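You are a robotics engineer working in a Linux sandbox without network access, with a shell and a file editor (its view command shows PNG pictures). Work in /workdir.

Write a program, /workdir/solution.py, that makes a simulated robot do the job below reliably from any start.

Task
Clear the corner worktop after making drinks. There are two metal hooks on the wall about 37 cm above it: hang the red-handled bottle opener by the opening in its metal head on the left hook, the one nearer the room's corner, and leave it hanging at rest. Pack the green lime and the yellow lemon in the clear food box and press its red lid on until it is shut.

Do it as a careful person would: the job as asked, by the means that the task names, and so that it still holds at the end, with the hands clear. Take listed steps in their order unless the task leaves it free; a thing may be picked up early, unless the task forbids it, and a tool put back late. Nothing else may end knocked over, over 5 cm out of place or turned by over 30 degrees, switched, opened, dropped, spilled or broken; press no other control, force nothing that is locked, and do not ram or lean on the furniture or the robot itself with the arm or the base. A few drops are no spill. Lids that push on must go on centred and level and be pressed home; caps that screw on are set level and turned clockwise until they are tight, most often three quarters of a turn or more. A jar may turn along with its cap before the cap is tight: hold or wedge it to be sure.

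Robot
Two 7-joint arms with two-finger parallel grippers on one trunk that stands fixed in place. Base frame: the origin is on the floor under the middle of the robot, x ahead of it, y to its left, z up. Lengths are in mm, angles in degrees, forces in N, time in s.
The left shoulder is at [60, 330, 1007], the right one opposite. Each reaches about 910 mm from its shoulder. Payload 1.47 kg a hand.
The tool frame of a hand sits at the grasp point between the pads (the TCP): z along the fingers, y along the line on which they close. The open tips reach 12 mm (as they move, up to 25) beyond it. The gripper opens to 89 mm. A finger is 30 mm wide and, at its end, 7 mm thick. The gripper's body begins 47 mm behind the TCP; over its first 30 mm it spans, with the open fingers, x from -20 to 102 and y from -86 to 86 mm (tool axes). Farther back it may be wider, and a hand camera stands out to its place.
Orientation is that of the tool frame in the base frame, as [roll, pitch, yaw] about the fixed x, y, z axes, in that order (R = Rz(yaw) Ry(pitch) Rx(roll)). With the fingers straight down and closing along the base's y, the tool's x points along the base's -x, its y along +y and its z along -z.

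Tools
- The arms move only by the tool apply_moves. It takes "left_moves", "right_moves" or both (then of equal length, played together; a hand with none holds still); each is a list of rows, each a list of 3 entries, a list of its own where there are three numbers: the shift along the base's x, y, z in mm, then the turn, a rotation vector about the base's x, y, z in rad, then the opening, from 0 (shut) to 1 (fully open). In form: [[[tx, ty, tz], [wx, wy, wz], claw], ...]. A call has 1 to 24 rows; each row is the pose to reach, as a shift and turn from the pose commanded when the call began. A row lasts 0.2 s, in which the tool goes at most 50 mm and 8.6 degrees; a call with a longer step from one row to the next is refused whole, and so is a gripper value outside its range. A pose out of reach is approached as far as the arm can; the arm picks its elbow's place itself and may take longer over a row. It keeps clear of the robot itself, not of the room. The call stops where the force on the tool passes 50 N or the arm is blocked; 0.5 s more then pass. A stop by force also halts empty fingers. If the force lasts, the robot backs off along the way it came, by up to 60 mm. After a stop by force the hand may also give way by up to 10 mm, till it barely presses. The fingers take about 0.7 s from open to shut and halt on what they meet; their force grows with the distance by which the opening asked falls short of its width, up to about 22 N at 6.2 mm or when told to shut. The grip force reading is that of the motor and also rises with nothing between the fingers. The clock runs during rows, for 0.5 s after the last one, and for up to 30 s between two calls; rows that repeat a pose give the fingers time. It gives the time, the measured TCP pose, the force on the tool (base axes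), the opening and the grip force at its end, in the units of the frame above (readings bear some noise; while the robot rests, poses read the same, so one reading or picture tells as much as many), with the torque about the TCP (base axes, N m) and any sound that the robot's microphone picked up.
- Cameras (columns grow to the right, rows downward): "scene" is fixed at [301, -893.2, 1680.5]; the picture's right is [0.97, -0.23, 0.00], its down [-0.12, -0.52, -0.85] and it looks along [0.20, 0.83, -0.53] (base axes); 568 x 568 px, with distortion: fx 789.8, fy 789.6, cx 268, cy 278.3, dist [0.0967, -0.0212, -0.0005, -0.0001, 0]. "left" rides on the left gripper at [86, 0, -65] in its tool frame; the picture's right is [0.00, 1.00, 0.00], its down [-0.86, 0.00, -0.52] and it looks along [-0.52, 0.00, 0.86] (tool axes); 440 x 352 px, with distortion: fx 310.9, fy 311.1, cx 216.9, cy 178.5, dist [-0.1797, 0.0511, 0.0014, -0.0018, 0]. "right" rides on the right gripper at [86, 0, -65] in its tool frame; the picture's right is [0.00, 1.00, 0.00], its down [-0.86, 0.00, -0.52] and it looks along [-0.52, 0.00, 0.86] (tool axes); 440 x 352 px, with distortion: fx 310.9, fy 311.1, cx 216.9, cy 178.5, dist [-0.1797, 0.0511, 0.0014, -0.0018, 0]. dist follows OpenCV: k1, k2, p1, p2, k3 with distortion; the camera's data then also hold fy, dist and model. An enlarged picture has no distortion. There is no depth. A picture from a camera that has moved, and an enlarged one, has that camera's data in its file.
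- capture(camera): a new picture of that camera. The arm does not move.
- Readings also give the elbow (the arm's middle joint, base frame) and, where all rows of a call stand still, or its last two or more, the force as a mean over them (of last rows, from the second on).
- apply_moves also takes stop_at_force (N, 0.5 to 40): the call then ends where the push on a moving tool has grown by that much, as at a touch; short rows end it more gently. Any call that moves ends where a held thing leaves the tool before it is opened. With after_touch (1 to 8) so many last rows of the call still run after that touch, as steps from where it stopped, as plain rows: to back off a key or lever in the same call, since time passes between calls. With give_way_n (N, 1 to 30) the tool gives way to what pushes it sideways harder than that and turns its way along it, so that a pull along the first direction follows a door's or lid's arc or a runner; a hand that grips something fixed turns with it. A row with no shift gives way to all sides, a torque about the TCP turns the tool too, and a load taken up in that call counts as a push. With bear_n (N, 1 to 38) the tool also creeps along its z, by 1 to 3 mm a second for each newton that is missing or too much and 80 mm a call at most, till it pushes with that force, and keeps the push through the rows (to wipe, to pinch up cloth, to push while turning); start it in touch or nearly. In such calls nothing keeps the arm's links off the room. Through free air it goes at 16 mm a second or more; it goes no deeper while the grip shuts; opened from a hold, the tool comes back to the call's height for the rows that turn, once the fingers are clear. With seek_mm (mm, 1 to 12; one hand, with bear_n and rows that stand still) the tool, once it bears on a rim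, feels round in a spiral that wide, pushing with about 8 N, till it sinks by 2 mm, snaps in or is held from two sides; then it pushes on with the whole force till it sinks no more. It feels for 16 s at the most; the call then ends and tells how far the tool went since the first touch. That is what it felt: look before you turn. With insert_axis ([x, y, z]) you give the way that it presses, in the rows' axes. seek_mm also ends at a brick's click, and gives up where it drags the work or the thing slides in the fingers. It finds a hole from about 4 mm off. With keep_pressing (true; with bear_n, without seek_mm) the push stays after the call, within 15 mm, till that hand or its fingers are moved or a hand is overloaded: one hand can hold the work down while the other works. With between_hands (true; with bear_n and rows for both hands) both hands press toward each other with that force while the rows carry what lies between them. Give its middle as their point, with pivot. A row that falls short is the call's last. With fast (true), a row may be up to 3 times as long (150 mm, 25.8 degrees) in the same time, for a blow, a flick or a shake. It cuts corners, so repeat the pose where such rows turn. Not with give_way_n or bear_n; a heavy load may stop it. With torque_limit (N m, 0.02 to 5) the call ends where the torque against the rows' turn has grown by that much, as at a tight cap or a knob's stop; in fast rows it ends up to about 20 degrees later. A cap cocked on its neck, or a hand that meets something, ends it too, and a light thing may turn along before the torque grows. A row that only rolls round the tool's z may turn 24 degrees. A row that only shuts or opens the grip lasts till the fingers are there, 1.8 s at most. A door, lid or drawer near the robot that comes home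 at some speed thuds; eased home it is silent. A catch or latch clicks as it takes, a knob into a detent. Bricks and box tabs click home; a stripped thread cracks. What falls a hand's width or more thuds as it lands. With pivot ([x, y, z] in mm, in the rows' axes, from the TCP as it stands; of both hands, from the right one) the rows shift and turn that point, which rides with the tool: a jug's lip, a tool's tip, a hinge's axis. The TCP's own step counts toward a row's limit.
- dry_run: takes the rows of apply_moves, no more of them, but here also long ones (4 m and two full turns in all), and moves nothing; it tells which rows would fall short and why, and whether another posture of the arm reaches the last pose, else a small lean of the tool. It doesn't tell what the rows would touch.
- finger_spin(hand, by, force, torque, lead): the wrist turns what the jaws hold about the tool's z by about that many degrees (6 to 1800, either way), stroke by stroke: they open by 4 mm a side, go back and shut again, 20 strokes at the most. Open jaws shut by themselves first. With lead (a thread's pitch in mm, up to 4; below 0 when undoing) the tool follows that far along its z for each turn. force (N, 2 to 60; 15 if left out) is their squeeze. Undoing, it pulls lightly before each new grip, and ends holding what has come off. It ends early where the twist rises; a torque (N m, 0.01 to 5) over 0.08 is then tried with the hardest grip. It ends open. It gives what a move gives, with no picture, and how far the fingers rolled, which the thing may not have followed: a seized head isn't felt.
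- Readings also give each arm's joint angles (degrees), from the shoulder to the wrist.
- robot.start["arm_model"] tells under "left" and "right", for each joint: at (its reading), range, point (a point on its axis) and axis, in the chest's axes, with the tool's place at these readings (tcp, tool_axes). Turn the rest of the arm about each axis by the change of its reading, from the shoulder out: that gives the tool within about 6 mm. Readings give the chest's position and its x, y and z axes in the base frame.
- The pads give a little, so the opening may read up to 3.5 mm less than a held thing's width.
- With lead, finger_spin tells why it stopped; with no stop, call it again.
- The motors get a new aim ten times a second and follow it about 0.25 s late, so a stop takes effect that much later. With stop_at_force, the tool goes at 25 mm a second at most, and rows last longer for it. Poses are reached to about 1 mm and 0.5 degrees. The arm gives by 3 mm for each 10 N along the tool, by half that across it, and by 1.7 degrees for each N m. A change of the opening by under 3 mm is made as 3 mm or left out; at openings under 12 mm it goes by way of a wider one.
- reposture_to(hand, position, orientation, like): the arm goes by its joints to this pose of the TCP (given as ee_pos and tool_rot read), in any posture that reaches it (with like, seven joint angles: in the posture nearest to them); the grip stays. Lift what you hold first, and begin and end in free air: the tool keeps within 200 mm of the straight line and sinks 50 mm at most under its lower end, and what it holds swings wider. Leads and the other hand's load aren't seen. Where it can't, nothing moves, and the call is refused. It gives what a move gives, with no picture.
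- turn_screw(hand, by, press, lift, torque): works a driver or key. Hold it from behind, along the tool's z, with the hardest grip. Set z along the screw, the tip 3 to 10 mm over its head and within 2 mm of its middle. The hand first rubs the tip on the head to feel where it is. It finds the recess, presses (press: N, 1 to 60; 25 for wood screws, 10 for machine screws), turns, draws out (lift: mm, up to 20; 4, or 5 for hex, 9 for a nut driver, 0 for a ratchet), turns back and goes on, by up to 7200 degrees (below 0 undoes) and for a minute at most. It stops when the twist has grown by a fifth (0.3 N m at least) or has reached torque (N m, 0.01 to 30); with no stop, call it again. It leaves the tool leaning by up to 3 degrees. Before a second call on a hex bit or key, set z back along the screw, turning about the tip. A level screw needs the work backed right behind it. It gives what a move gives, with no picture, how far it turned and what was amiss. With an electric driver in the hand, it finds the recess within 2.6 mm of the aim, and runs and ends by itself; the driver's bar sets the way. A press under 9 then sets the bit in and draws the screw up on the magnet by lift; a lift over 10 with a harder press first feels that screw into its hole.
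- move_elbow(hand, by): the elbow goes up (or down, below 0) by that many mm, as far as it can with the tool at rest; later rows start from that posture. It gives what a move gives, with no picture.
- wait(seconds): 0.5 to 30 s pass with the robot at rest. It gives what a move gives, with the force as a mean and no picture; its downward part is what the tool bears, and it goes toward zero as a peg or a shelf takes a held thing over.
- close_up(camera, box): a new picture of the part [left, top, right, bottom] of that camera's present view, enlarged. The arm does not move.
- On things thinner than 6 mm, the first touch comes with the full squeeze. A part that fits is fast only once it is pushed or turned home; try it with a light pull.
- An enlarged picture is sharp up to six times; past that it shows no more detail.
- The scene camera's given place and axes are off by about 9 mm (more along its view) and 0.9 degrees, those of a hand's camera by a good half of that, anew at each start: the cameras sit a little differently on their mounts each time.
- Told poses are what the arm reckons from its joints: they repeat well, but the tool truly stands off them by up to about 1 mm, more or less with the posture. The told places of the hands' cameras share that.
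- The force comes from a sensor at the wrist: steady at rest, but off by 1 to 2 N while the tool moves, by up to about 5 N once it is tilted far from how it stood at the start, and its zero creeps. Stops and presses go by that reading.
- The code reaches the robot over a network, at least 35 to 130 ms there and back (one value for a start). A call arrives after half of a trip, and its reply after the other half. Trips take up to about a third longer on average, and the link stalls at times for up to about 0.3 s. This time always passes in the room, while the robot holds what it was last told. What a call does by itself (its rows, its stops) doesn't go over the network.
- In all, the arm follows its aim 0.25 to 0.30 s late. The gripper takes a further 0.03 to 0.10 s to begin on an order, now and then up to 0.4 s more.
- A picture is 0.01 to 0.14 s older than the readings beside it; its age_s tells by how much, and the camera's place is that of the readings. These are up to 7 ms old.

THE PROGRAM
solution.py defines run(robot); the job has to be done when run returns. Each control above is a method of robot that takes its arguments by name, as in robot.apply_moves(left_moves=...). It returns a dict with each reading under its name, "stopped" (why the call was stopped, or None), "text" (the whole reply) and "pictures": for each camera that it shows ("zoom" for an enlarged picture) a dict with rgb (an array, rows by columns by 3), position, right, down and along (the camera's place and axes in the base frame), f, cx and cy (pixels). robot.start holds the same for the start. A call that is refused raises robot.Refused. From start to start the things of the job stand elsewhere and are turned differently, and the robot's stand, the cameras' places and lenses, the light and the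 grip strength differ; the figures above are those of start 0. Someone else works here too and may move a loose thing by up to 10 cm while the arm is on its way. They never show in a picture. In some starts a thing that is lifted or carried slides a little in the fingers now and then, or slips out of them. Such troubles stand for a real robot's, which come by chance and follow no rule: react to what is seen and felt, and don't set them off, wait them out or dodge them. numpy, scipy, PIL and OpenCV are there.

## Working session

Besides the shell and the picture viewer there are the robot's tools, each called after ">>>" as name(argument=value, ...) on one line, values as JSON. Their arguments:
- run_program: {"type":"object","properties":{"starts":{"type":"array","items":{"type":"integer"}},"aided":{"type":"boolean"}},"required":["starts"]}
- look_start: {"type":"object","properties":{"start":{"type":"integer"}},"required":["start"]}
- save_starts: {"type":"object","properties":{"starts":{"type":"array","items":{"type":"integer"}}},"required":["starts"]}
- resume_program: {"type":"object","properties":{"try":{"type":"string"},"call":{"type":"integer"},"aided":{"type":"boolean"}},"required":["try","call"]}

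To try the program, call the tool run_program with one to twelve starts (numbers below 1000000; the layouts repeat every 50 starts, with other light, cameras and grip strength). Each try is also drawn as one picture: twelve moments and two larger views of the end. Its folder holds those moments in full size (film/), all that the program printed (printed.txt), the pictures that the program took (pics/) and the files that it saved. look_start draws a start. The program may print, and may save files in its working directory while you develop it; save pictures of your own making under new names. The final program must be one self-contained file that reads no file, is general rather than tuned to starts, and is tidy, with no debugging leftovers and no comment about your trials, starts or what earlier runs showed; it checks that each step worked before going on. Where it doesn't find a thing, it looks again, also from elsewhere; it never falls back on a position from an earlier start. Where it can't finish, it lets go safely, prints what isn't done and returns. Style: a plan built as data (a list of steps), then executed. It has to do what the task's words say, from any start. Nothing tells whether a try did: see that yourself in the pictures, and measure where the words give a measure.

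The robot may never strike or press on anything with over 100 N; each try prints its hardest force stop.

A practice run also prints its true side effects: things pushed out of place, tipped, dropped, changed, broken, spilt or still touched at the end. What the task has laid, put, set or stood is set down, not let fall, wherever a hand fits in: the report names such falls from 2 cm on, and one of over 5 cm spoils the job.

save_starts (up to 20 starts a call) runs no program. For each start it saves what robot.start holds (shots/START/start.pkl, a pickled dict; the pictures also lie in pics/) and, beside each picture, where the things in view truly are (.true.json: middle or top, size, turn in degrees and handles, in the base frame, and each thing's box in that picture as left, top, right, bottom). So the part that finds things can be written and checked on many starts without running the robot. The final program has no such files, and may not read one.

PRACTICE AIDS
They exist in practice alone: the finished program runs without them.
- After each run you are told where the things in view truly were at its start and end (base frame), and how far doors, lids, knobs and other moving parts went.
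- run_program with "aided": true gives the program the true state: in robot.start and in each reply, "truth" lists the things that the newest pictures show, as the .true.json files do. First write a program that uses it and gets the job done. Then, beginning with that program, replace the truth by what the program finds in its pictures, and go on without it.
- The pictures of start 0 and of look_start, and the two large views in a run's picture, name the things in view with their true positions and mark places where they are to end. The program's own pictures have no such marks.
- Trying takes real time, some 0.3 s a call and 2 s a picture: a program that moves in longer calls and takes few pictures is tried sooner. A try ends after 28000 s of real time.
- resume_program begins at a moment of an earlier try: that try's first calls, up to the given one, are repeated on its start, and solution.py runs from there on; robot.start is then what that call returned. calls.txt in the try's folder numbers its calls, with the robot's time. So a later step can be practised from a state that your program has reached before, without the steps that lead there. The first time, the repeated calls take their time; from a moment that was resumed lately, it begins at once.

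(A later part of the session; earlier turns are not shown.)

```bash
cd /workdir; cat runs/027_start0/dev.txt
```

```text
90 17 model 46.0 42:41.2/0 45:43.1/0 48:44.8/0 ([533.0, 42.0, 830.0], 36.0, 0)
90 45 model 53.5 70:70.8/0 73:74.8/0 76:74.8/0 79:81.2/0 82:81.2/0 ([541.0, 31.0, 830.0], 38.0, 0)
60 17 model 48.0 42:39.2/0 45:39.2/0 ([541.0, 31.0, 830.0], 38.0, 0)
45 17 model 62.0 58:56.0/0 61:58.5/0 64:63.3/0 67:64.4/0 70:64.7/0 ([544.0, 48.0, 830.0], 42.0, 0)
45 22 model 66.5 61:59.6/0 64:64.1/0 67:66.4/0 70:67.5/0 73:68.0/0 ([544.0, 49.0, 830.0], 45.0, 0)
37 22 model 76.0 70:70.3/0 73:73.1/0 76:76.4/0 79:79.2/0 82:82.0/0 ([544.0, 49.0, 830.0], 54.0, 0)
30 22 model 99 70:70.3/0 73:73.1/0 76:76.4/0 79:79.2/0 82:82.0/0 ([544.0, 49.0, 830.0], 56.0, 0)
45 35 model 69.0 70:70.0/0 73:72.5/0 76:74.8/0 79:80.1/0 82:82.9/0 ([544.0, 48.0, 830.0], 67.0, 0)
END real 177s
```

View /workdir/tmp/m1.png

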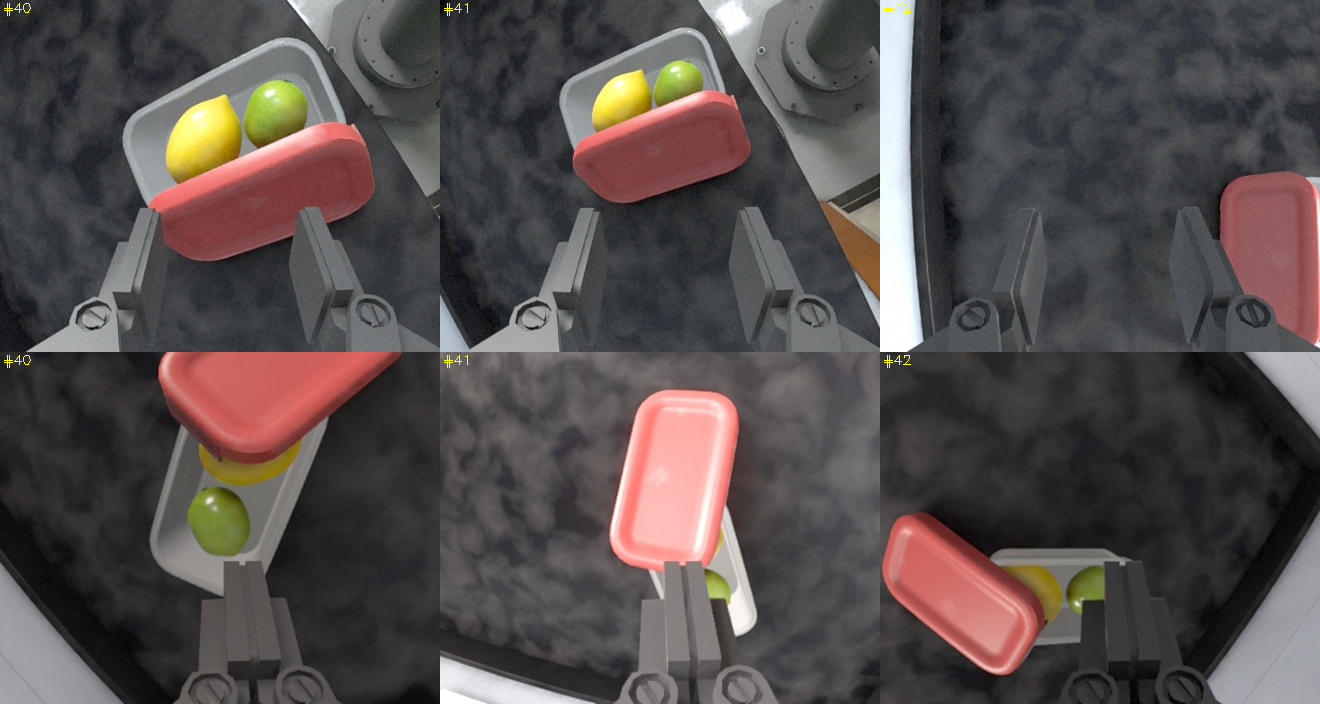

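```bash
cd /workdir && wc -l src/*.py && cat tmp/build.sh && cat src/00_head.py src/10_arm.py src/20_room.py
```

```text
  128 src/00_head.py
  142 src/10_arm.py
   36 src/20_room.py
  152 src/30_plan.py
  159 src/40_drive.py
  191 src/50_vision.py
  127 src/55_shapes.py
  124 src/60_find.py
  126 src/65_cell.py
  164 src/70_handle.py
  372 src/80_steps.py
 1721 total
#!/bin/bash
# build.sh [extra files]: the program, with development wrappers if named
cd /workdir; cat src/*.py "$@" > solution.py; python -c "import ast;ast.parse(open('solution.py').read())"
"""Hang the bottle opener on the left hook, pack the lime and the lemon, and shut the food box.

Lengths are in mm. Angles are in radians unless a name or a comment says degrees.
"""
from collections.abc import Callable
from dataclasses import dataclass, field
from functools import cache, partial
from itertools import product

import cv2
import numpy as np
from scipy import ndimage
from scipy.spatial.transform import Rotation

X, Y, Z = np.eye(3)
SIDES = ("left", "right")


class Setback(Exception):
    """A step did not work out and has to be begun again."""


# ---------------------------------------------------------------- geometry

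def unit(v):
    v = np.asarray(v, float)
    return v / np.linalg.norm(v, axis=-1, keepdims=True)


def ramp(value, low, high):
    return np.clip((value - low) / (high - low), 0, 1)


def turn(vector):
    return Rotation.from_rotvec(vector).as_matrix()


def turn_vector(matrix):
    return Rotation.from_matrix(matrix).as_rotvec()


def about(axis, angles):
    """Rotation matrices about the y (1) or z (2) axis, one for each angle."""
    i, j = (axis + 1) % 3, (axis + 2) % 3
    m = np.zeros(np.shape(angles) + (3, 3))
    m[..., axis, axis] = 1
    m[..., i, i] = m[..., j, j] = np.cos(angles)
    m[..., j, i] = np.sin(angles)
    m[..., i, j] = -m[..., j, i]
    return m


def heading(angle):
    return np.array([np.cos(angle), np.sin(angle), 0.0])


def wrap(angle, period=2 * np.pi):
    return (angle + period / 2) % period - period / 2


def axes(z, x):
    """A rotation matrix with this z axis and an x axis as near to x as can be."""
    z = unit(z)
    x = unit(x - z * np.dot(x, z))
    return np.column_stack([x, np.cross(z, x), z])


@dataclass
class Pose:
    p: np.ndarray
    R: np.ndarray = field(default_factory=lambda: np.eye(3))

    def __matmul__(self, other):
        return Pose(self.p + self.R @ other.p, self.R @ other.R)

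    def inverse(self):
        return Pose(-self.R.T @ self.p, self.R.T)

    def outer(self, points):
        return np.asarray(points, float) @ self.R.T + self.p

    def inner(self, points):
        return (np.asarray(points, float) - self.p) @ self.R

    def shifted(self, shift):
        return Pose(self.p + shift, self.R)

    def backed(self, distance):
        return self.shifted(-distance * self.R[:, 2])

    def toward(self, other, part):
        return Pose(self.p + part * (other.p - self.p), turn(part * turn_vector(other.R @ self.R.T)) @ self.R)

    def gap(self, other):
        """How far another pose is away, and by how much it is turned."""
        return np.linalg.norm(other.p - self.p), np.linalg.norm(turn_vector(other.R @ self.R.T))

    def steps(self, other, length, angle):
        """Poses along the straight way to another, at most that far apart."""
        count = int(np.max(np.divide(self.gap(other), (length, angle)))) + 1
        return [self.toward(other, k / count) for k in range(1, count + 1)]

    @property
    def yaw(self):
        return np.arctan2(self.R[1, 0], self.R[0, 0])


def level(p, yaw):
    return Pose(np.asarray(p, float), about(2, yaw))


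def chain(a, b, radius, count):
    """A row of balls (x, y, z, radius) from a to b."""
    return np.column_stack([np.linspace(a, b, count), np.full(count, float(radius))])


def moved(pose, balls):
    return np.column_stack([pose.outer(balls[:, :3]), balls[:, 3]])


def ball_distance(balls, points):
    return (np.linalg.norm(points[..., None, :] - balls[:, :3], axis=-1) - balls[:, 3]).min(axis=-1)


def box_distance(points, low, high):
    d = np.maximum(np.asarray(low) - points, points - np.asarray(high))
    return np.linalg.norm(np.maximum(d, 0), axis=-1) + np.minimum(d.max(axis=-1), 0)


# ---------------------------------------------------------------- the robot's body

# Balls that cover the links of the straight right arm, from its shoulder: (joint they ride on, balls).
LINK_BALLS = [
    (0, chain((0, 0, -200), (0, 0, 0), 54, 4)),
    (1, chain((0, 72, 0), (0, 72, 70), 48, 2)),
    (1, chain((0, 45, 115), (0, 0, 160), 50, 2)),
    (2, chain((10, 0, 215), (52, 0, 293), 52, 3)),
    (3, chain((52, -80, 293), (-20, -80, 390), 45, 4)),
    (3, chain((-25, -35, 400), (-25, 0, 410), 46, 2)),
    (3, chain((-25, 0, 450), (-25, 0, 490), 46, 2)),
    (4, chain((-25, -35, 530), (-25, -68, 575), 38, 2)),
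    (4, chain((-25, -66, 610), (-25, -62, 638), 41, 2)),
    (5, chain((-25, 0, 635), (-101, 0, 625), 46, 3)),
    (5, chain((-101, 0, 665), (-101, 0, 735), 43, 3)),
]
# The gripper's body, the box on its back and the camera on its stalk, in the tool frame.
PALM_BALLS = np.vstack([
    chain((0, -30, -110), (0, 30, -110), 36, 3),
    chain((0, -36, -70), (0, 36, -70), 25, 4),
    chain((-50, 0, -125), (-50, 0, -95), 26, 2),
    chain((50, 0, -125), (70, 0, -92), 12, 3),
    [(88, 0, -68, 24)],
])
# Rows of balls across a finger: half length, distance from the pad and from the tip, radius, count.
FINGER_BALLS = [(12.5, 3, 3, 3, 3), (13.7, 3, 18, 3, 2), (13.7, 3, 33, 3, 2), (5.6, 9.4, 13, 3.4, 2),
                (5.6, 9.4, 25, 3.4, 2), (5.6, 9.4, 37, 3.4, 2), (7, 8, 46, 9, 2), (0, 16, 62, 16, 1)]
FULL_OPENING = 88.8
FINGERS_DOWN = axes(-Z, X)
CAMERA_MOUNT = Pose(np.array([86.0, 0, -65]), axes([-0.518, 0, 0.855], Y))


def tip_reach(opening):
    """How far the finger tips stand beyond the tool's centre point at this opening."""
    return np.sqrt(53.9 ** 2 - (opening / 2 - 9.6) ** 2) - 29.26


def hand_balls(opening):
    balls = [PALM_BALLS]
    for s, (half, out, back, radius, count) in product((-1, 1), FINGER_BALLS):
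        y, z = s * (opening / 2 + out), tip_reach(opening) - back
        balls.append(chain((-half, y, z), (half, y, z), radius, count))
    return np.vstack(balls)


class Kinematics:
    """One arm: joints about z and y by turns, with offsets at the elbow and the wrist."""

    def __init__(self, start, side):
        model = start["arm_model"][side]
        points, spins, tcp = np.array(model["point"]), unit(model["axis"]), np.array(model["tcp"])
        for i, angle in enumerate(np.radians(model["at"])):
            back = turn(-angle * spins[i])
            tcp = points[i] + back @ (tcp - points[i])
            points[i + 1:] = points[i] + (points[i + 1:] - points[i]) @ back.T
            spins[i + 1:] = spins[i + 1:] @ back.T
        self.signs = np.sign(spins.sum(axis=1))
        self.shoulder = points[0] + start["chest position"]
        self.points = (np.vstack([points, tcp]) - points[0]) * [1, 0, 1]
        self.tool_axes = np.diag([-1.0, -1, 1])
        self.low, self.high = np.radians(model["range"]).T
        mirror = [1, 1 if side == "right" else -1, 1, 1]
        self.ball_link = np.concatenate([[link] * len(balls) for link, balls in LINK_BALLS])
        self.balls = np.vstack([balls for _, balls in LINK_BALLS]) * mirror

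    def frames(self, q):
        """For postures (n, 7): each link's turn (n, 7, 3, 3) and each joint's place with the tool's (n, 8, 3)."""
        turns, places = np.empty((len(q), 7, 3, 3)), np.empty((len(q), 8, 3))
        places[:, 0], R = self.shoulder, np.eye(3)
        for i in range(7):
            R = turns[:, i] = R @ about(2 - i % 2, self.signs[i] * q[:, i])
            places[:, i + 1] = places[:, i] + R @ (self.points[i + 1] - self.points[i])
        return turns, places

    def pose(self, q):
        turns, places = self.frames(q[None])
        return Pose(places[0, 7], turns[0, 6] @ self.tool_axes)

    def body(self, q, tool_balls):
        """Centres (n, balls, 3) and radii of the links' balls followed by the tool's."""
        turns, places = self.frames(q)
        k = self.ball_link
        links = places[:, k] + np.einsum("nkij,kj->nki", turns[:, k], self.balls[:, :3] - self.points[k])
        tool = places[:, 7:] + (tool_balls[:, :3] @ self.tool_axes) @ turns[:, 6].transpose(0, 2, 1)
        return np.concatenate([links, tool], axis=1), np.concatenate([self.balls[:, 3], tool_balls[:, 3]])

    def jacobian(self, q):
        """The Jacobian with lengths in units of 300 mm, and the tool's places and axes."""
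        turns, places = self.frames(q)
        spins = np.stack([turns[:, i, :, 2 - i % 2] * self.signs[i] for i in range(7)], axis=1)
        sweep = np.cross(spins, places[:, 7:] - places[:, :7]) / 300
        return np.concatenate([sweep, spins], axis=2).transpose(0, 2, 1), places[:, 7], turns[:, 6] @ self.tool_axes

    def agility(self, q):
        """How far postures are from a singular one."""
        return np.linalg.svd(self.jacobian(q)[0], compute_uv=False)[:, -1]

    def swivel(self, q):
        """How far the elbow is turned from upright, about the line from the shoulder to the wrist."""
        places = self.frames(q)[1] - self.shoulder
        line = unit(places[:, 4])
        across = np.cross(line, Z)
        return np.arctan2((places[:, 3] * across).sum(axis=1), (places[:, 3] * np.cross(across, line)).sum(axis=1))

    def slack(self, q):
        return np.minimum(q - self.low, self.high - q).min(axis=-1)

    def track(self, q, goal):
        """The nearest postures that reach the goal, and which of them do."""
        for _ in range(4):
            J, p, R = self.jacobian(q)
            error = np.hstack([(goal.p - p) / 300, turn_vector(goal.R @ R.transpose(0, 2, 1))])
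            Jt = J.transpose(0, 2, 1)
            q = q + (Jt @ np.linalg.solve(J @ Jt + 1e-4 * np.eye(6), error[..., None]))[..., 0]
        return q, np.linalg.norm(error, axis=1) < 0.005

    def postures(self, goal):
        """Postures that reach the goal, found in closed form for a sweep of the last joint."""
        upper, fore = self.points[3], self.points[4] - self.points[3]
        t7 = np.radians(np.arange(-168, 169, 3.0))
        R6 = goal.R @ self.tool_axes @ about(2, -t7)
        wrist = goal.p - self.shoulder - R6 @ (self.points[7] - self.points[5])
        span = ((wrist ** 2).sum(axis=1) - upper @ upper - fore @ fore) / (2 * np.sqrt(upper @ upper * (fore @ fore)))
        t4 = np.arctan2(upper[0], upper[2]) - np.arctan2(fore[0], fore[2]) + np.arccos(np.clip(span, -1, 1))
        w4, w6 = about(1, -t4) @ upper + fore, np.einsum("nji,nj->ni", R6, wrist)
        lean = w4[:, 2] / np.hypot(w6[:, 0], w6[:, 2])
        ok = (np.abs(span) < 1) & (np.abs(lean) < 1)
        t4, t7, R6, wrist, w4, w6, lean = (a[ok] for a in (t4, t7, R6, wrist, w4, w6, lean))
        found = []
        for elbow in (-1, 1):
            t6 = elbow * np.arccos(lean) - np.arctan2(w6[:, 0], w6[:, 2])
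            R5 = R6 @ about(1, -t6)
            w5 = np.einsum("nji,nj->ni", R5, wrist)
            t5 = np.arctan2(0, w4[:, 0]) - np.arctan2(w5[:, 1], w5[:, 0])
            R3 = R5 @ about(2, -t5) @ about(1, -t4)
            for s in (-1, 1):
                t1, t3 = np.arctan2(s * R3[:, 1, 2], s * R3[:, 0, 2]), np.arctan2(s * R3[:, 2, 1], -s * R3[:, 2, 0])
                found.append(np.column_stack([t1, s * np.arccos(np.clip(R3[:, 2, 2], -1, 1)), t3, t4, t5, t6, t7]))
        q = wrap(np.vstack(found) * self.signs)
        return q[self.slack(q) > np.radians(6)]


# ---------------------------------------------------------------- the kitchen

# The room's frame has its origin on the worktop in the corner, x into the back wall, y into the side wall.
WORKTOP_HEIGHT = 800.0
WORKTOP_DEPTH = 538.0
UPSTAND_HEIGHT = 40.0
BACK_WALL = -5.0
FAR = 3000.0
FURNITURE = [
    ((-WORKTOP_DEPTH, -FAR, -FAR), (FAR, FAR, 0)),          # worktop
    ((BACK_WALL, -FAR, -FAR), (FAR, FAR, FAR)),             # back wall
    ((-560, 0, -FAR), (FAR, FAR, FAR)),                     # side wall
    ((-16, -FAR, 0), (FAR, FAR, UPSTAND_HEIGHT)),           # upstands
    ((-WORKTOP_DEPTH, -16, 0), (FAR, FAR, UPSTAND_HEIGHT)),
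    ((-645, -8, -FAR), (-545, FAR, FAR)),                  # door frame
    ((-FAR, 70, -FAR), (-600, FAR, FAR)),                   # sliding door
    ((-500, -20, 385), (-365, FAR, 490)),                   # light switch
    ((-14, -625, 70), (FAR, -440, 165)),                    # sockets
    ((-375, -FAR, 748), (FAR, FAR, FAR)),                   # wall cupboards
    ((-440, -FAR, 0), (FAR, -770, 70)),                     # hob
    ((-41, -700, 368), (FAR, -100, 420)),                   # the strip of wall with the hooks
]
CLUTTER_HEIGHT = 70.0
CLUTTER = ((-WORKTOP_DEPTH - 30, -FAR, 0), (FAR, FAR, CLUTTER_HEIGHT))  # where loose things may stand unseen
HOOD_SIDE = -672.0
HOOD_FACE = (np.array([-60.0, 0, 250]), unit([-0.86, 0, -0.51]))
ROBOT_STAND = [((-250, -480, 0), (215, 480, 745)), ((-260, -130, 0), (40, 130, 2000)), ((-160, -130, 1520), (0, 130, 2000))]


def furniture_distance(points):
    """Distance from points in the room's frame to the nearest fixed thing."""
    hood = np.maximum.reduce([points[..., 1] - HOOD_SIDE, (points - HOOD_FACE[0]) @ HOOD_FACE[1],
                              HOOD_FACE[0][2] - points[..., 2], -375 - points[..., 0]])
    return np.minimum.reduce([hood] + [box_distance(points, *box) for box in FURNITURE])
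```

```bash
cd /workdir && cat src/30_plan.py src/40_drive.py
```

```text
# ---------------------------------------------------------------- motion planning

LINK_MARGIN = 8.0
GOOD_POSTURE = 0.5      # the cost of a posture so good that no better one is looked for


class Space:
    """The free space of one arm, with a given opening and load, while the other arm rests."""

    def __init__(self, arm, opening, load):
        self.kin, self.shunned, self.room = arm.kin, arm.shunned, arm.cell.room
        self.other_arm = arm.other.balls(arm.other.rest)
        self.tall = [(thing, pose) for thing, pose in arm.cell.poses.items()
                     if pose.outer(thing.parts[0].cloud)[:, 2].max() > WORKTOP_HEIGHT + CLUTTER_HEIGHT + 5]
        self.tool = np.vstack([hand_balls(opening), load])
        links = arm.kin.ball_link
        self.margin = np.concatenate([np.where(links > 0, LINK_MARGIN, -50), np.zeros(len(self.tool))])
        rank = np.concatenate([links, np.full(len(self.tool), 7)])
        bulky = np.concatenate([arm.kin.balls, self.tool])[:, 3] > 8
        self.pairs = np.nonzero((rank[:, None] - rank[None] >= 3) & bulky[:, None])
        self.moving = (rank >= 2) & bulky

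    def obstacle_distance(self, points):
        local = self.room.inner(points)
        return np.minimum.reduce([furniture_distance(local), box_distance(local, *CLUTTER)]
                                 + [thing.distance(pose.inner(points)) for thing, pose in self.tall])

    def tool_clearance(self, poses):
        points = np.array([pose.outer(self.tool[:, :3]) for pose in poses])
        return (self.obstacle_distance(points) - self.tool[:, 3]).min()

    def clearances(self, q):
        """For postures (n, 7): the room left round the links, and round the tool."""
        centres, radii = self.kin.body(q, self.tool)
        d = self.obstacle_distance(centres) - radii - self.margin
        c, r = centres[:, self.moving], radii[self.moving]
        stand = np.minimum.reduce([box_distance(c, *box) for box in ROBOT_STAND]) - r
        o = self.other_arm[:, :3]
        square = (c ** 2).sum(axis=2)[..., None] + (o ** 2).sum(axis=1) - 2 * c @ o.T
        other = (np.sqrt(np.maximum(square, 0)) - self.other_arm[:, 3]).min(axis=2) - r - 20
        i, j = self.pairs
        own = np.linalg.norm(centres[:, i] - centres[:, j], axis=2) - radii[i] - radii[j]
        n = len(self.kin.balls)
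        body = np.minimum.reduce([d[:, :n].min(axis=1), stand.min(axis=1), other.min(axis=1), own.min(axis=1) - 8])
        for posture in self.shunned:
            body = np.minimum(body, 300 * (np.linalg.norm(q - posture, axis=1) - 0.2))
        return body, d[:, n:].min(axis=1)

    def clearance(self, q):
        return np.minimum(*self.clearances(q))

    def follow(self, q, poses, near):
        """Carry postures straight through the poses: where they end, and what each way costs."""
        room, agility = self.clearances(q)[0], self.kin.agility(q)
        for a, b in zip(poses, poses[1:]):
            for pose in a.steps(b, 30, 0.15):
                q, reached = self.kin.track(q, pose)
                usable = reached & (self.kin.slack(q) > np.radians(5))
                room = np.minimum(room, np.where(usable, self.clearances(q)[0], -FAR))
                agility = np.minimum(agility, self.kin.agility(q))
                if room.max() < 0:
                    return q, np.full(len(q), np.inf)
        return q, np.where((room > 0) & (agility > 0.035), self.posture_cost(q, room, agility, near), np.inf)

    def straight_cost(self, q, poses):
        """What it costs to go from a posture through the poses in straight lines."""
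        start = self.kin.pose(q)
        ends = min(self.tool_clearance([start]), self.tool_clearance(poses[:1]))
        if self.tool_clearance(start.steps(poses[0], 20, 0.1)) < min(ends - 3, 10):
            return np.inf
        return self.follow(q[None], [start] + poses, q)[1][0]

    def best_posture(self, poses, near):
        """The best posture at the first pose from which the others follow in straight lines: (cost, posture)."""
        q = self.kin.postures(poses[-1])
        if not len(q) or self.tool_clearance(poses[:1]) < 3:
            return np.inf, None
        room = self.clearances(q)[0]
        cost = np.where(room > 0, self.posture_cost(q, room, self.kin.agility(q), near), np.inf)
        q, cost = self.follow(q[np.argsort(cost)[:16]], poses[::-1], near)
        return cost.min(), q[cost.argmin()]

    def best_way(self, ways, near, limit=np.inf):
        """Of ways given as (cost, poses), the one that suits the arm best: (cost, poses, first posture)."""
        best = (limit, None, None)
        for cost, poses in sorted(ways, key=lambda way: way[0]):
            if cost + GOOD_POSTURE >= best[0]:
                break
            more, q = self.best_posture(poses, near)
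            if cost + more < best[0]:
                best = (cost + more, poses, q)
        return best

    def posture_cost(self, q, room, agility, near):
        return (3 * np.maximum(1 - room / 45, 0) ** 2 + 3 * np.maximum(1 - agility / 0.2, 0) ** 2
                + np.maximum(1 - self.kin.slack(q) / 0.45, 0) ** 2
                + 0.08 * np.abs(q - near) @ [1, 1, 1, 1, 1, 1, 0.5] + 0.5 * self.kin.swivel(q) ** 2
                + np.maximum(np.abs(q[:, [0, 2, 4, 5]]) - [1.6, 1.4, 1.5, 2.1], 0).sum(axis=1))

    def route(self, start, goal, rng):
        """A list of postures from start to goal with free straight joint moves between them, or None."""
        ends = np.array([start, goal])
        end_room = self.clearance(ends)
        for margin, tries in ((30, 150), (15, 400), (5, 800)):
            def free(a, b):
                q = np.linspace(a, b, int(np.abs(b - a).max() / 0.035) + 2)
                away = np.linalg.norm(q[:, None] - ends, axis=2)
                need = np.minimum(margin, (end_room - 1.5 + 25 * away).min(axis=1))
                return all((self.clearance(q[part]) >= need[part]).all() for part in (np.s_[::-5], np.s_[:]))

            path = [start, goal] if free(start, goal) else self.grow_trees(start, goal, free, tries, rng)
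            if path:
                return self.straighten(path, free, rng)
        return None

    def grow_trees(self, start, goal, free, tries, rng):
        trees = [[[start]], [[goal]]]

        def reach(tree, target, limit):
            branch = min(tree, key=lambda nodes: np.linalg.norm(nodes[-1] - target))
            gap = target - branch[-1]
            node = branch[-1] + gap * min(1, limit / max(np.linalg.norm(gap), 1e-9))
            if free(branch[-1], node):
                tree.append(branch + [node])
                return tree[-1]

        for k in range(tries):
            sample = start + rng.random() * (goal - start) + rng.normal(size=7) * rng.uniform(0.1, 0.9)
            grown = reach(trees[k % 2], np.clip(sample, self.kin.low + 0.1, self.kin.high - 0.1), 0.6)
            joined = grown and reach(trees[1 - k % 2], grown[-1], np.inf)
            if joined:
                path = grown + joined[-2::-1]
                return path[::-1] if k % 2 else path
            if grown:
                reach(trees[1 - k % 2], grown[-1], 0.6)
        return None

    @staticmethod
    def straighten(path, free, rng):
        for _ in range(30 if len(path) > 2 else 0):
            i, j = np.sort(rng.choice(len(path) - 1, 2, replace=False))
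            a, b = (path[k] + rng.random() * (path[k + 1] - path[k]) for k in (i, j))
            if free(a, b):
                path = path[:i + 1] + [a, b] + path[j + 1:]
        lean = [path[0]]
        while len(path) > 1:
            j = next(j for j in range(len(path) - 1, 0, -1) if j == 1 or free(path[0], path[j]))
            path = path[j:]
            lean.append(path[0])
        return lean



# ---------------------------------------------------------------- moving the arms

HOP = np.radians([14, 14, 14, 14, 14, 14, 22])
NO_LOAD = np.zeros((0, 4))
DETOUR = 1.5            # what a way by the joints costs more than a straight one


class Arm:
    """One arm with its hand: readings, planned joint moves and straight tool moves."""

    def __init__(self, cell, side):
        self.cell, self.side = cell, side
        self.kin = Kinematics(cell.robot.start, side)
        self.mount = CAMERA_MOUNT
        self.rest = self.q
        self.shunned = []           # postures that the arm would not take
        self.aim = self.width       # the opening last asked for
        self.held = None            # the thing in the hand,
        self.in_hand = None         # and its pose in the tool frame

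    def read(self, name):
        return np.array(self.cell.readings[f"{self.side}_{name}"], float)

    @property
    def pose(self):
        return Pose(self.read("ee_pos"), Rotation.from_euler("xyz", self.read("tool_rot"), degrees=True).as_matrix())

    @property
    def q(self):
        return np.radians(self.read("joint angles"))

    @property
    def width(self):
        return float(self.read("width"))

    @property
    def resting(self):
        return np.abs(self.q - self.rest).max() < 0.2

    @property
    def other(self):
        return self.cell.arms[SIDES[self.side == "left"]]

    def balls(self, q):
        centres, radii = self.kin.body(q[None], hand_balls(self.width))
        return np.column_stack([centres[0], radii])

    def space(self):
        return Space(self, self.width, moved(self.in_hand, self.held.balls) if self.held else NO_LOAD)

    def call(self, name, **arguments):
        """Call the robot and see that the load is still there. Gives the reason if the call was stopped."""
        stopped = self.cell.call(name, **arguments)["stopped"]
        if self.held and (self.width < self.held.width / 2 or "left the tool" in (stopped or "")):
            thing, self.held = self.held, None
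            self.cell.lose(thing, self.pose @ self.in_hand)
            raise Setback(f"the {thing.name} slipped out of the hand")
        return stopped

    def rows(self, poses, **options):
        claw, here = float(np.clip(self.aim / FULL_OPENING, 0, 1)), self.pose
        moves = [[(pose.p - here.p).round(2).tolist(), turn_vector(pose.R @ here.R.T).round(5).tolist(), claw]
                 for pose in poses]
        return self.call("apply_moves", **{f"{self.side}_moves": moves}, **options)

    def grip(self, opening):
        self.aim = opening
        self.rows([self.pose] * 3)

    def glide(self, goal, step=20.0, force=None):
        """Go straight to the goal, by that many mm a row. With a force, a touch ends it; tells if one did."""
        options = {"stop_at_force": force} if force else {}
        while True:
            poses = self.pose.steps(goal, step, 0.08)
            stopped = self.rows(poses[:24], **options)
            if stopped and "as was asked" not in stopped:
                raise Setback(f"the {self.side} hand was stopped: {stopped}")
            if stopped or len(poses) <= 24:
                return bool(stopped)

    def feel(self, goal, force, step=3.0):
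        """Go slowly toward the goal till a touch lasts. Tells how many mm were left to go."""
        for _ in range(5):
            before = self.pose
            if not self.glide(goal, step, force) or before.gap(self.pose)[0] < 1:
                break
        return self.pose.gap(goal)[0]

    def retreat(self, poses):
        """Back out through the poses, with or without the load."""
        try:
            for pose in poses:
                self.glide(pose, 10)
        except Setback:
            self.glide(poses[-1], 10)
            raise

    def hop(self, q):
        """Move the joints to a posture nearby. Tells whether the arm took that posture."""
        goal = self.kin.pose(q)
        yaw = goal.yaw
        rest = about(2, -yaw) @ goal.R
        angles = np.degrees([np.arctan2(-rest[1, 2], rest[1, 1]), np.arctan2(-rest[2, 0], rest[0, 0]), yaw])
        try:
            stopped = self.call("reposture_to", hand=self.side, position=goal.p.tolist(),
                                orientation=angles.tolist(), like=np.degrees(q).tolist())
        except self.cell.robot.Refused:
            return False
        if stopped:
            raise Setback(f"the {self.side} arm was stopped on its way: {stopped}")
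        return np.linalg.norm(self.balls(self.q)[9:, :3] - self.balls(q)[9:, :3], axis=1).max() < 35

    def travel(self, goal):
        """Go to a posture by a planned way through free air. Tells whether the arm got there."""
        for _ in range(4):
            path = self.space().route(self.q, goal, self.cell.rng)
            if path is None:
                return False
            stops = []
            for a, b in zip(path, path[1:]):
                stops += list(np.linspace(a, b, int((np.abs(b - a) / HOP).max()) + 2)[1:])
            missed = next((q for q in stops if not self.hop(q)), None)
            if missed is None:
                return True
            if np.linalg.norm(missed - self.q) > 0.25:
                self.shunned.append(missed)
            if np.linalg.norm(missed - goal) < 0.25:
                return False
        return False

    def withdraw(self):
        if not self.resting and not self.travel(self.rest):
            raise Setback(f"the {self.side} arm finds no way back to its rest")

    def move(self, ways):
        """Go to the start of the best of some ways, given as (cost, poses), straight if that is free.

        Gives that way's poses, which the arm can then follow in straight lines.
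        """
        self.other.withdraw()
        for _ in range(4):
            space = self.space()
            cheap = sorted(ways, key=lambda way: way[0])[:8]
            cost, poses = min(((cost + space.straight_cost(self.q, poses), poses) for cost, poses in cheap),
                              key=lambda way: way[0], default=(np.inf, None))
            _, round_about, posture = space.best_way(ways, self.q, cost - DETOUR)
            if round_about:
                if self.travel(posture):
                    return round_about
            elif cost < np.inf:
                for pose in self.pose.steps(poses[0], 150, 0.7):
                    if space.straight_cost(self.q, poses) == np.inf:
                        break
                    self.glide(pose)
                else:
                    return poses
        raise Setback(f"the {self.side} arm finds no free way")
```

```bash
cd /workdir && cat src/50_vision.py src/55_shapes.py
```

```text
# ---------------------------------------------------------------- pictures and outline fitting

FAINT_EDGE = 8.0
MOUNT_SPREAD = np.array([4, 4, 7, 0.006, 0.006, 0.006])


class Picture:
    """A picture of a hand's camera, with the pose and the opening of the hand that took it."""

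    def __init__(self, data, arm):
        self.arm, self.tool, self.opening = arm, arm.pose, arm.read("width")
        self.rgb = cv2.GaussianBlur(np.float32(data["rgb"]), (0, 0), 0.7)
        self.focal = np.array([data["f"], data.get("fy", data["f"])])
        self.middle = np.array([data["cx"], data["cy"]])
        self.dist = np.array(data.get("dist", np.zeros(5)), float)
        self.hidden = np.zeros(self.rgb.shape[:2], np.uint8)
        self.hide(finger_parts(self.opening) + knuckle_parts(self.opening), self.tool)

    @property
    def camera(self):
        return self.tool @ self.arm.mount

    def hide(self, parts, pose, margin=4):
        """Mark the place of something that stands in front."""
        for part in parts:
            uv = np.int32(np.clip(self.pixels(self.outline(pose.outer(part.cloud))[0]), -FAR, FAR))
            if len(uv) > 2:
                cv2.fillPoly(self.hidden, [uv], 1)
                cv2.polylines(self.hidden, [uv], True, 1, 2 * margin + 1)

    def pixels(self, points, camera=None):
        local = (camera or self.camera).inner(points)
        flat = local[..., :2] / np.maximum(local[..., 2:], 1e-3)
        r2 = np.minimum((flat ** 2).sum(axis=-1, keepdims=True), 2)
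        k1, k2, p1, p2, k3 = self.dist
        skew = 2 * np.clip(flat, -2, 2) @ [[p2], [p1]]
        return self.middle + self.focal * (flat * (1 + r2 * (k1 + r2 * (k2 + r2 * k3)) + skew) + r2 * [p2, p1])

    def scale(self, point):
        """Pixels for each mm at a point."""
        return self.focal[0] / max(np.linalg.norm(point - self.camera.p), 60)

    def shows(self, uv, border=2, hidden_too=False):
        high = np.array(self.hidden.shape[::-1]) - 1
        inside = ((uv >= border) & (uv <= high - border)).all(axis=-1)
        u, v = np.moveaxis(np.clip(uv, 0, high).astype(int), -1, 0)
        return inside & (hidden_too | (self.hidden[v, u] == 0))

    def colours(self, uv):
        uv = np.float32(np.clip(uv, -FAR, FAR))
        return cv2.remap(self.rgb, uv, None, cv2.INTER_LINEAR, borderMode=cv2.BORDER_REPLICATE)

    def outline(self, cloud, spacing=4.0):
        """Points along the outline of a convex cloud, and the outline's direction at each."""
        local = self.camera.inner(cloud)
        ahead = local[:, 2] > 20 + 0.3 * np.linalg.norm(local[:, :2], axis=1)
        if ahead.sum() < 3:
            return np.zeros((2, 0, 3))
        cloud, depth = cloud[ahead], local[ahead, 2]
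        flat = self.focal * local[ahead, :2] / depth[:, None]
        a = cv2.convexHull(np.float32(flat), returnPoints=False).ravel()
        b = np.roll(a, -1)
        way = np.append(0, np.cumsum(np.linalg.norm(flat[b] - flat[a], axis=1)))
        count = min(int(way[-1] / spacing) + 8, 600)
        place = np.interp(np.arange(count) * way[-1] / count, way, np.arange(len(way)))
        k = place.astype(int)
        near, far = (1 - place + k) / depth[a[k]], (place - k) / depth[b[k]]
        side = cloud[b[k]] - cloud[a[k]]
        return cloud[a[k]] + side * (far / (near + far))[:, None], unit(side)

    def edges(self, points, directions, part, reach, hidden_too):
        """Look across an outline for the place where the part's colour ends.

        Gives the points that are in view, their outward normals, the edges found and how far each is trusted.
        """
        uv = self.pixels(points)
        seen = self.shows(uv, 3, hidden_too)
        points, uv = points[seen], uv[seen]
        if not len(uv):
            return points, uv, uv, np.zeros(0)
        normals = unit(self.pixels(points + 0.1 * directions[seen]) - uv)[:, ::-1] * [1, -1]
        steps = np.arange(-np.ceil(reach) - 3, np.ceil(reach) + 3.1, 0.5)
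        probes = uv[:, None] + steps[:, None] * normals[:, None]
        colours = self.colours(probes)
        profile, tint = colours @ part.look.mix, part.look.tint(colours)
        fall = (profile[:, 3:-7] + profile[:, 4:-6] - profile[:, 6:-4] - profile[:, 7:-3]) / 2
        steps = steps[6:-6]
        trust = (fall[:, 1:-1] >= fall[:, :-2]) & (fall[:, 1:-1] > fall[:, 2:]) & self.shows(probes[:, 6:-6], 1, hidden_too)
        trust = trust * ramp(np.maximum(tint[:, :-12], tint[:, 3:-9]) - tint[:, 12:], 0.05, 0.25)
        k = (trust * np.sqrt(np.maximum(fall[:, 1:-1], 0)) / (1 + (steps / reach) ** 2)).argmax(axis=1)
        rows = np.arange(len(k))
        before, strength, after = fall[rows, k], fall[rows, k + 1], fall[rows, k + 2]
        shift = steps[k] + 0.25 * np.clip((after - before) / np.maximum(2 * strength - before - after, 1e-6), -1, 1)
        usual = max(np.percentile(strength, 70), FAINT_EDGE)
        return points, normals, uv + shift[:, None] * normals, trust[rows, k] * ramp(strength / usual, 0.15, 0.45)


@dataclass
class Look:
    """A colour: a linear mix of red, green and blue to place its edges, and a tint that is high only inside it."""
    mix: np.ndarray
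    tint: Callable


@dataclass
class Part:
    """A convex piece of a thing."""
    cloud: np.ndarray
    look: Look


class Edges:
    """The edges that a picture shows along the outline of a shape at a given pose."""

    def __init__(self, picture, parts, pose, reach, hidden_too=False):
        self.picture, found, self.length = picture, [], 0
        outlines = [picture.outline(pose.outer(part.cloud)) for part in parts]
        contours = [np.float32(picture.pixels(points)) for points, _ in outlines]
        for part, (points, directions), own in zip(parts, outlines, contours):
            free = np.ones(len(points), bool)
            for contour in contours:
                if contour is not own and len(contour):
                    free &= np.array([cv2.pointPolygonTest(contour, uv, True) < -0.5 for uv in own.tolist()], bool)
            self.length += free.sum()
            found.append(picture.edges(points[free], directions[free], part, reach, hidden_too))
        points, self.normals, self.edges, self.weights = (np.concatenate(column) for column in zip(*found))
        self.points = pose.inner(points)

    def keep(self, which):
        self.points, self.normals, self.edges, self.weights = (
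            column[which] for column in (self.points, self.normals, self.edges, self.weights))

    def misses(self, pose, camera=None):
        return ((self.picture.pixels(pose.outer(self.points), camera) - self.edges) * self.normals).sum(axis=1)


def nudged(pose, change):
    """The pose after a shift and a turn vector, both in its own axes."""
    return pose @ Pose(change[:3], turn(change[3:]))


def settle(misses, weights, change, spread, scale):
    """Improve the change of some parameters, each with its expected spread, till the misses are least."""
    steps = np.diag(np.asarray(spread, float))[np.nonzero(spread)]
    for _ in range(2):
        r = misses(change)
        J = np.column_stack([(misses(change + 1e-3 * step) - r) / 1e-3 for step in steps])
        so_far, move = steps @ change / (steps ** 2).sum(axis=1), np.zeros(len(steps))
        for _ in range(4):
            JW = J.T * weights / (1 + ((r + J @ move) / scale) ** 2) ** 2
            move = -np.linalg.solve(JW @ J + np.eye(len(steps)), JW @ r + so_far)
        change = change + move @ steps
    return change


def support(misses, weights, tolerance):
    return float(np.mean(weights / (1 + (misses / tolerance) ** 4)))


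@dataclass
class Fit:
    pose: Pose
    support: float = 0.0    # the share of the outline in view that lies on an edge
    seen: float = 0.0       # the share of the outline that is in view

    @property
    def merit(self):
        return self.support * min(self.seen / 0.6, 1) ** 0.5


def fit(pictures, parts, guess, spread, reach=12.0, roughness=0.5):
    """Move a shape from a guessed pose, off by up to reach mm, till its outline lies on the edges shown."""
    change = np.zeros(6)
    scales = np.array([picture.scale(guess.p) for picture in pictures])
    for within in np.geomspace(reach, 1.5 * roughness, 5):
        reaches = np.clip(within * scales, 2, 50)
        edges = [Edges(picture, parts, nudged(guess, change), r) for picture, r in zip(pictures, reaches)]
        weights, counts = np.concatenate([e.weights for e in edges]), [len(e.weights) for e in edges]
        if weights.sum() < 5:
            return Fit(guess)

        def misses(c):
            pose = nudged(guess, c)
            return np.concatenate([e.misses(pose) for e in edges])

        change = settle(misses, weights, change, spread, 0.7 * np.repeat(reaches, counts))
    tolerance = np.repeat(1 + roughness * scales, counts)
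    return Fit(nudged(guess, change), support(misses(change), weights, tolerance),
               max(len(e.weights) / max(e.length, 1) for e in edges))


# ---------------------------------------------------------------- colours and shapes

def channels(rgb):
    return np.moveaxis(rgb, -1, 0)


def redness(rgb):
    r, g, b = channels(rgb)
    return ramp((r - np.maximum(g, b) - 0.7 * np.abs(g - b)) / (r + 15), 0.08, 0.25)


def yellowness(rgb):
    r, g, b = channels(rgb)
    return ramp((g - b) / (r + 15), 0.12, 0.3) * ramp(r / (g + 1), 0.9, 0.98)


def greenness(rgb):
    r, g, b = channels(rgb)
    return ramp((g - b) / (g + 15), 0.15, 0.35) * ramp(r / (g + 1), 1.0, 0.92)


def paleness(rgb):
    return 0.8 * np.log(np.maximum(2 * rgb.min(axis=-1) - rgb.max(axis=-1), 0) + 25)


def darkness(rgb):
    return -1.5 * np.log(rgb[..., 2] + 15)


GREY = np.ones(3) / 3
RED = Look(np.array([1, -0.5, -0.5]), redness)
YELLOW = Look(np.array([0.6, 0.3, -0.7]), yellowness)
GREEN = Look(np.array([0.2, 0.8, -1]), greenness)
PALE = Look(GREY, paleness)
DARK = Look(-GREY, darkness)


def slab(*sections):
    """Points round rectangles with round corners, each given as (z, half length, half width, radius)."""
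    arc = np.linspace(0, np.pi / 2, 7)
    return np.array([(i * (a - r + r * np.cos(t)), j * (b - r + r * np.sin(t)), z)
                     for z, a, b, r in sections for i in (-1, 1) for j in (-1, 1) for t in arc])


def lathe(*sections):
    """Points round circles about the x axis, each given as (x, radius)."""
    return np.array([(x, r * np.cos(t), r * np.sin(t)) for x, r in sections for t in np.arange(24) * np.pi / 12])


def oval(half_length, radius):
    t = np.linspace(0.1, np.pi - 0.1, 17)
    return lathe(*zip(half_length * np.sign(np.cos(t)) * np.abs(np.cos(t)) ** 0.92, radius * np.sin(t) ** 0.92))


def finger_parts(opening):
    """The pad, the plate and the rib of each finger, in the tool frame."""
    layers = ((0, 1.2, 15.1, -0.3, 4.3), (1.2, 6, 16.75, 0, 3.85), (6, 12.8, 9, 9.65, 3.1))
    places = [Pose(np.array([0, s * opening / 2, tip_reach(opening) - 20]), np.array([X, s * Z, Y])) for s in (-1, 1)]
    return [Part(place.outer(slab((inner, half, 20, radius), (outer, half, 20, radius)) - back * Y), DARK)
            for place in places for inner, outer, half, back, radius in layers]


def knuckle_parts(opening):
    block = slab((-30, 14, 14, 3), (0, 14, 6, 3))
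    return [Part(block + [0, s * (opening / 2 + 11), tip_reach(opening) - 32], DARK) for s in (-1, 1)]


def spindle(*sections):
    """Balls along the x axis, each given as (x, radius)."""
    return np.array([(x, 0, 0, radius) for x, radius in sections], float)


def tub_distance(points):
    """Distance to the walls and the floor of the food box, from inside or outside."""
    x, y, z = np.moveaxis(np.abs(points), -1, 0)
    corner = np.stack([x - 55, y - 19.2], axis=-1)
    outward = np.linalg.norm(np.maximum(corner, 0), axis=-1) + np.minimum(corner.max(axis=-1), 0)
    height = points[..., 2]
    inner = np.interp(height, (-27, 30), (16.5, 20.2))
    wall = np.maximum(inner - outward, outward - inner - 5)
    return np.where(height > 30, np.hypot(np.maximum(wall, 0), z - 30), wall)


@dataclass(eq=False)
class Thing:
    """Something to be found: its shape about its middle, with x along its length."""
    name: str
    parts: list
    half: tuple             # half its length, width and height
    spread: tuple           # how far its pose may differ from one in which it lies flat
    roughness: float        # how far its outline may differ from the model's
    rim_height: float = 0   # where, above its middle, its outline is widest
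    width: float = 0        # how wide it is where it is gripped
    balls: np.ndarray = None
    solid: Callable = None  # the distance to it, where the balls are too coarse

    def distance(self, points):
        return self.solid(points) if self.solid else ball_distance(self.balls, points)


OPENER = Thing("bottle opener", [
    Part(lathe((-69.5, 5.7), (-61, 10.1), (-41, 11.5), (-10, 9.8), (18, 7.9)), RED),
    Part(np.vstack([slab((-1.5, 17.5, 19.7, 11), (1.5, 17.5, 19.7, 11)) + 52 * X, lathe((28, 4))]), PALE),
], (70, 20, 11), (20, 20, 1, 0.1, 0.05, 0.3), 0.8, width=21.5,
    balls=np.vstack([chain((-59, 0, 0), (13, 0, 0), 11, 7), chain((42, -10, 0), (60, -10, 0), 10, 2),
                     chain((42, 10, 0), (60, 10, 0), 10, 2)]))
LIME = Thing("lime", [Part(oval(28.3, 24), GREEN)], (30, 24, 23), (20, 20, 1, 0, 0.05, 0.6), 1.5, width=48,
             balls=spindle((-7, 22.5), (0, 24), (7, 22.5)))
LEMON = Thing("lemon", [Part(oval(39.5, 28.7), YELLOW)], (42, 29, 28), (20, 20, 1, 0, 0.05, 0.6), 1.8, width=57.5,
              balls=spindle((-35, 7), (-16, 23.5), (-8, 27.5), (0, 28.7), (8, 27.5), (16, 23.5), (35, 7)))
BOX = Thing("food box", [
    Part(slab((26.1, 80.35, 44.75, 25.5), (30.1, 80.35, 44.75, 25.5)), PALE),
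    Part(slab((-28.8, 71, 34.3, 18.5), (26.1, 76, 40.5, 21)), PALE),
], (81, 45, 30), (20, 20, 0.5, 0, 0, 0.3), 0.5, 28, solid=tub_distance)
LID = Thing("lid", [
    Part(slab((-8.9, 83.9, 48.4, 29.3), (6.2, 83.9, 48.4, 29.3), (8, 82.7, 47.2, 28.1), (8.8, 79.8, 44.3, 25.2)), RED),
    *(Part(slab((-18.1, 1.2, 24.6, 0.5), (2.5, 1.2, 24.6, 0.5)) + x * X, RED) for x in (-83.2, 83.2)),
], (85, 49, 13), (20, 20, 1, 0.02, 0.06, 0.3), 0.5, width=12,
    balls=np.vstack([chain((-68, y, 0), (68, y, 0), 10, 5) for y in (-39, 39)]
                    + [chain((x, -20, -8), (x, 20, -8), 10, 2) for x in (-76, 76)]),
    solid=partial(box_distance, low=(-84, -48.5, -9), high=(84, 48.5, 9)))
PLATE = Thing("hook", [Part(slab((0, 43.45, 25.8, 0.1), (0.6, 43.45, 25.8, 0.1)), DARK)],
              (43, 26, 0), (20, 20, 8, 0, 0, 0), 0.4)
THINGS = (BOX, LID, OPENER, LIME, LEMON)
FRUIT = (LIME, LEMON)
```

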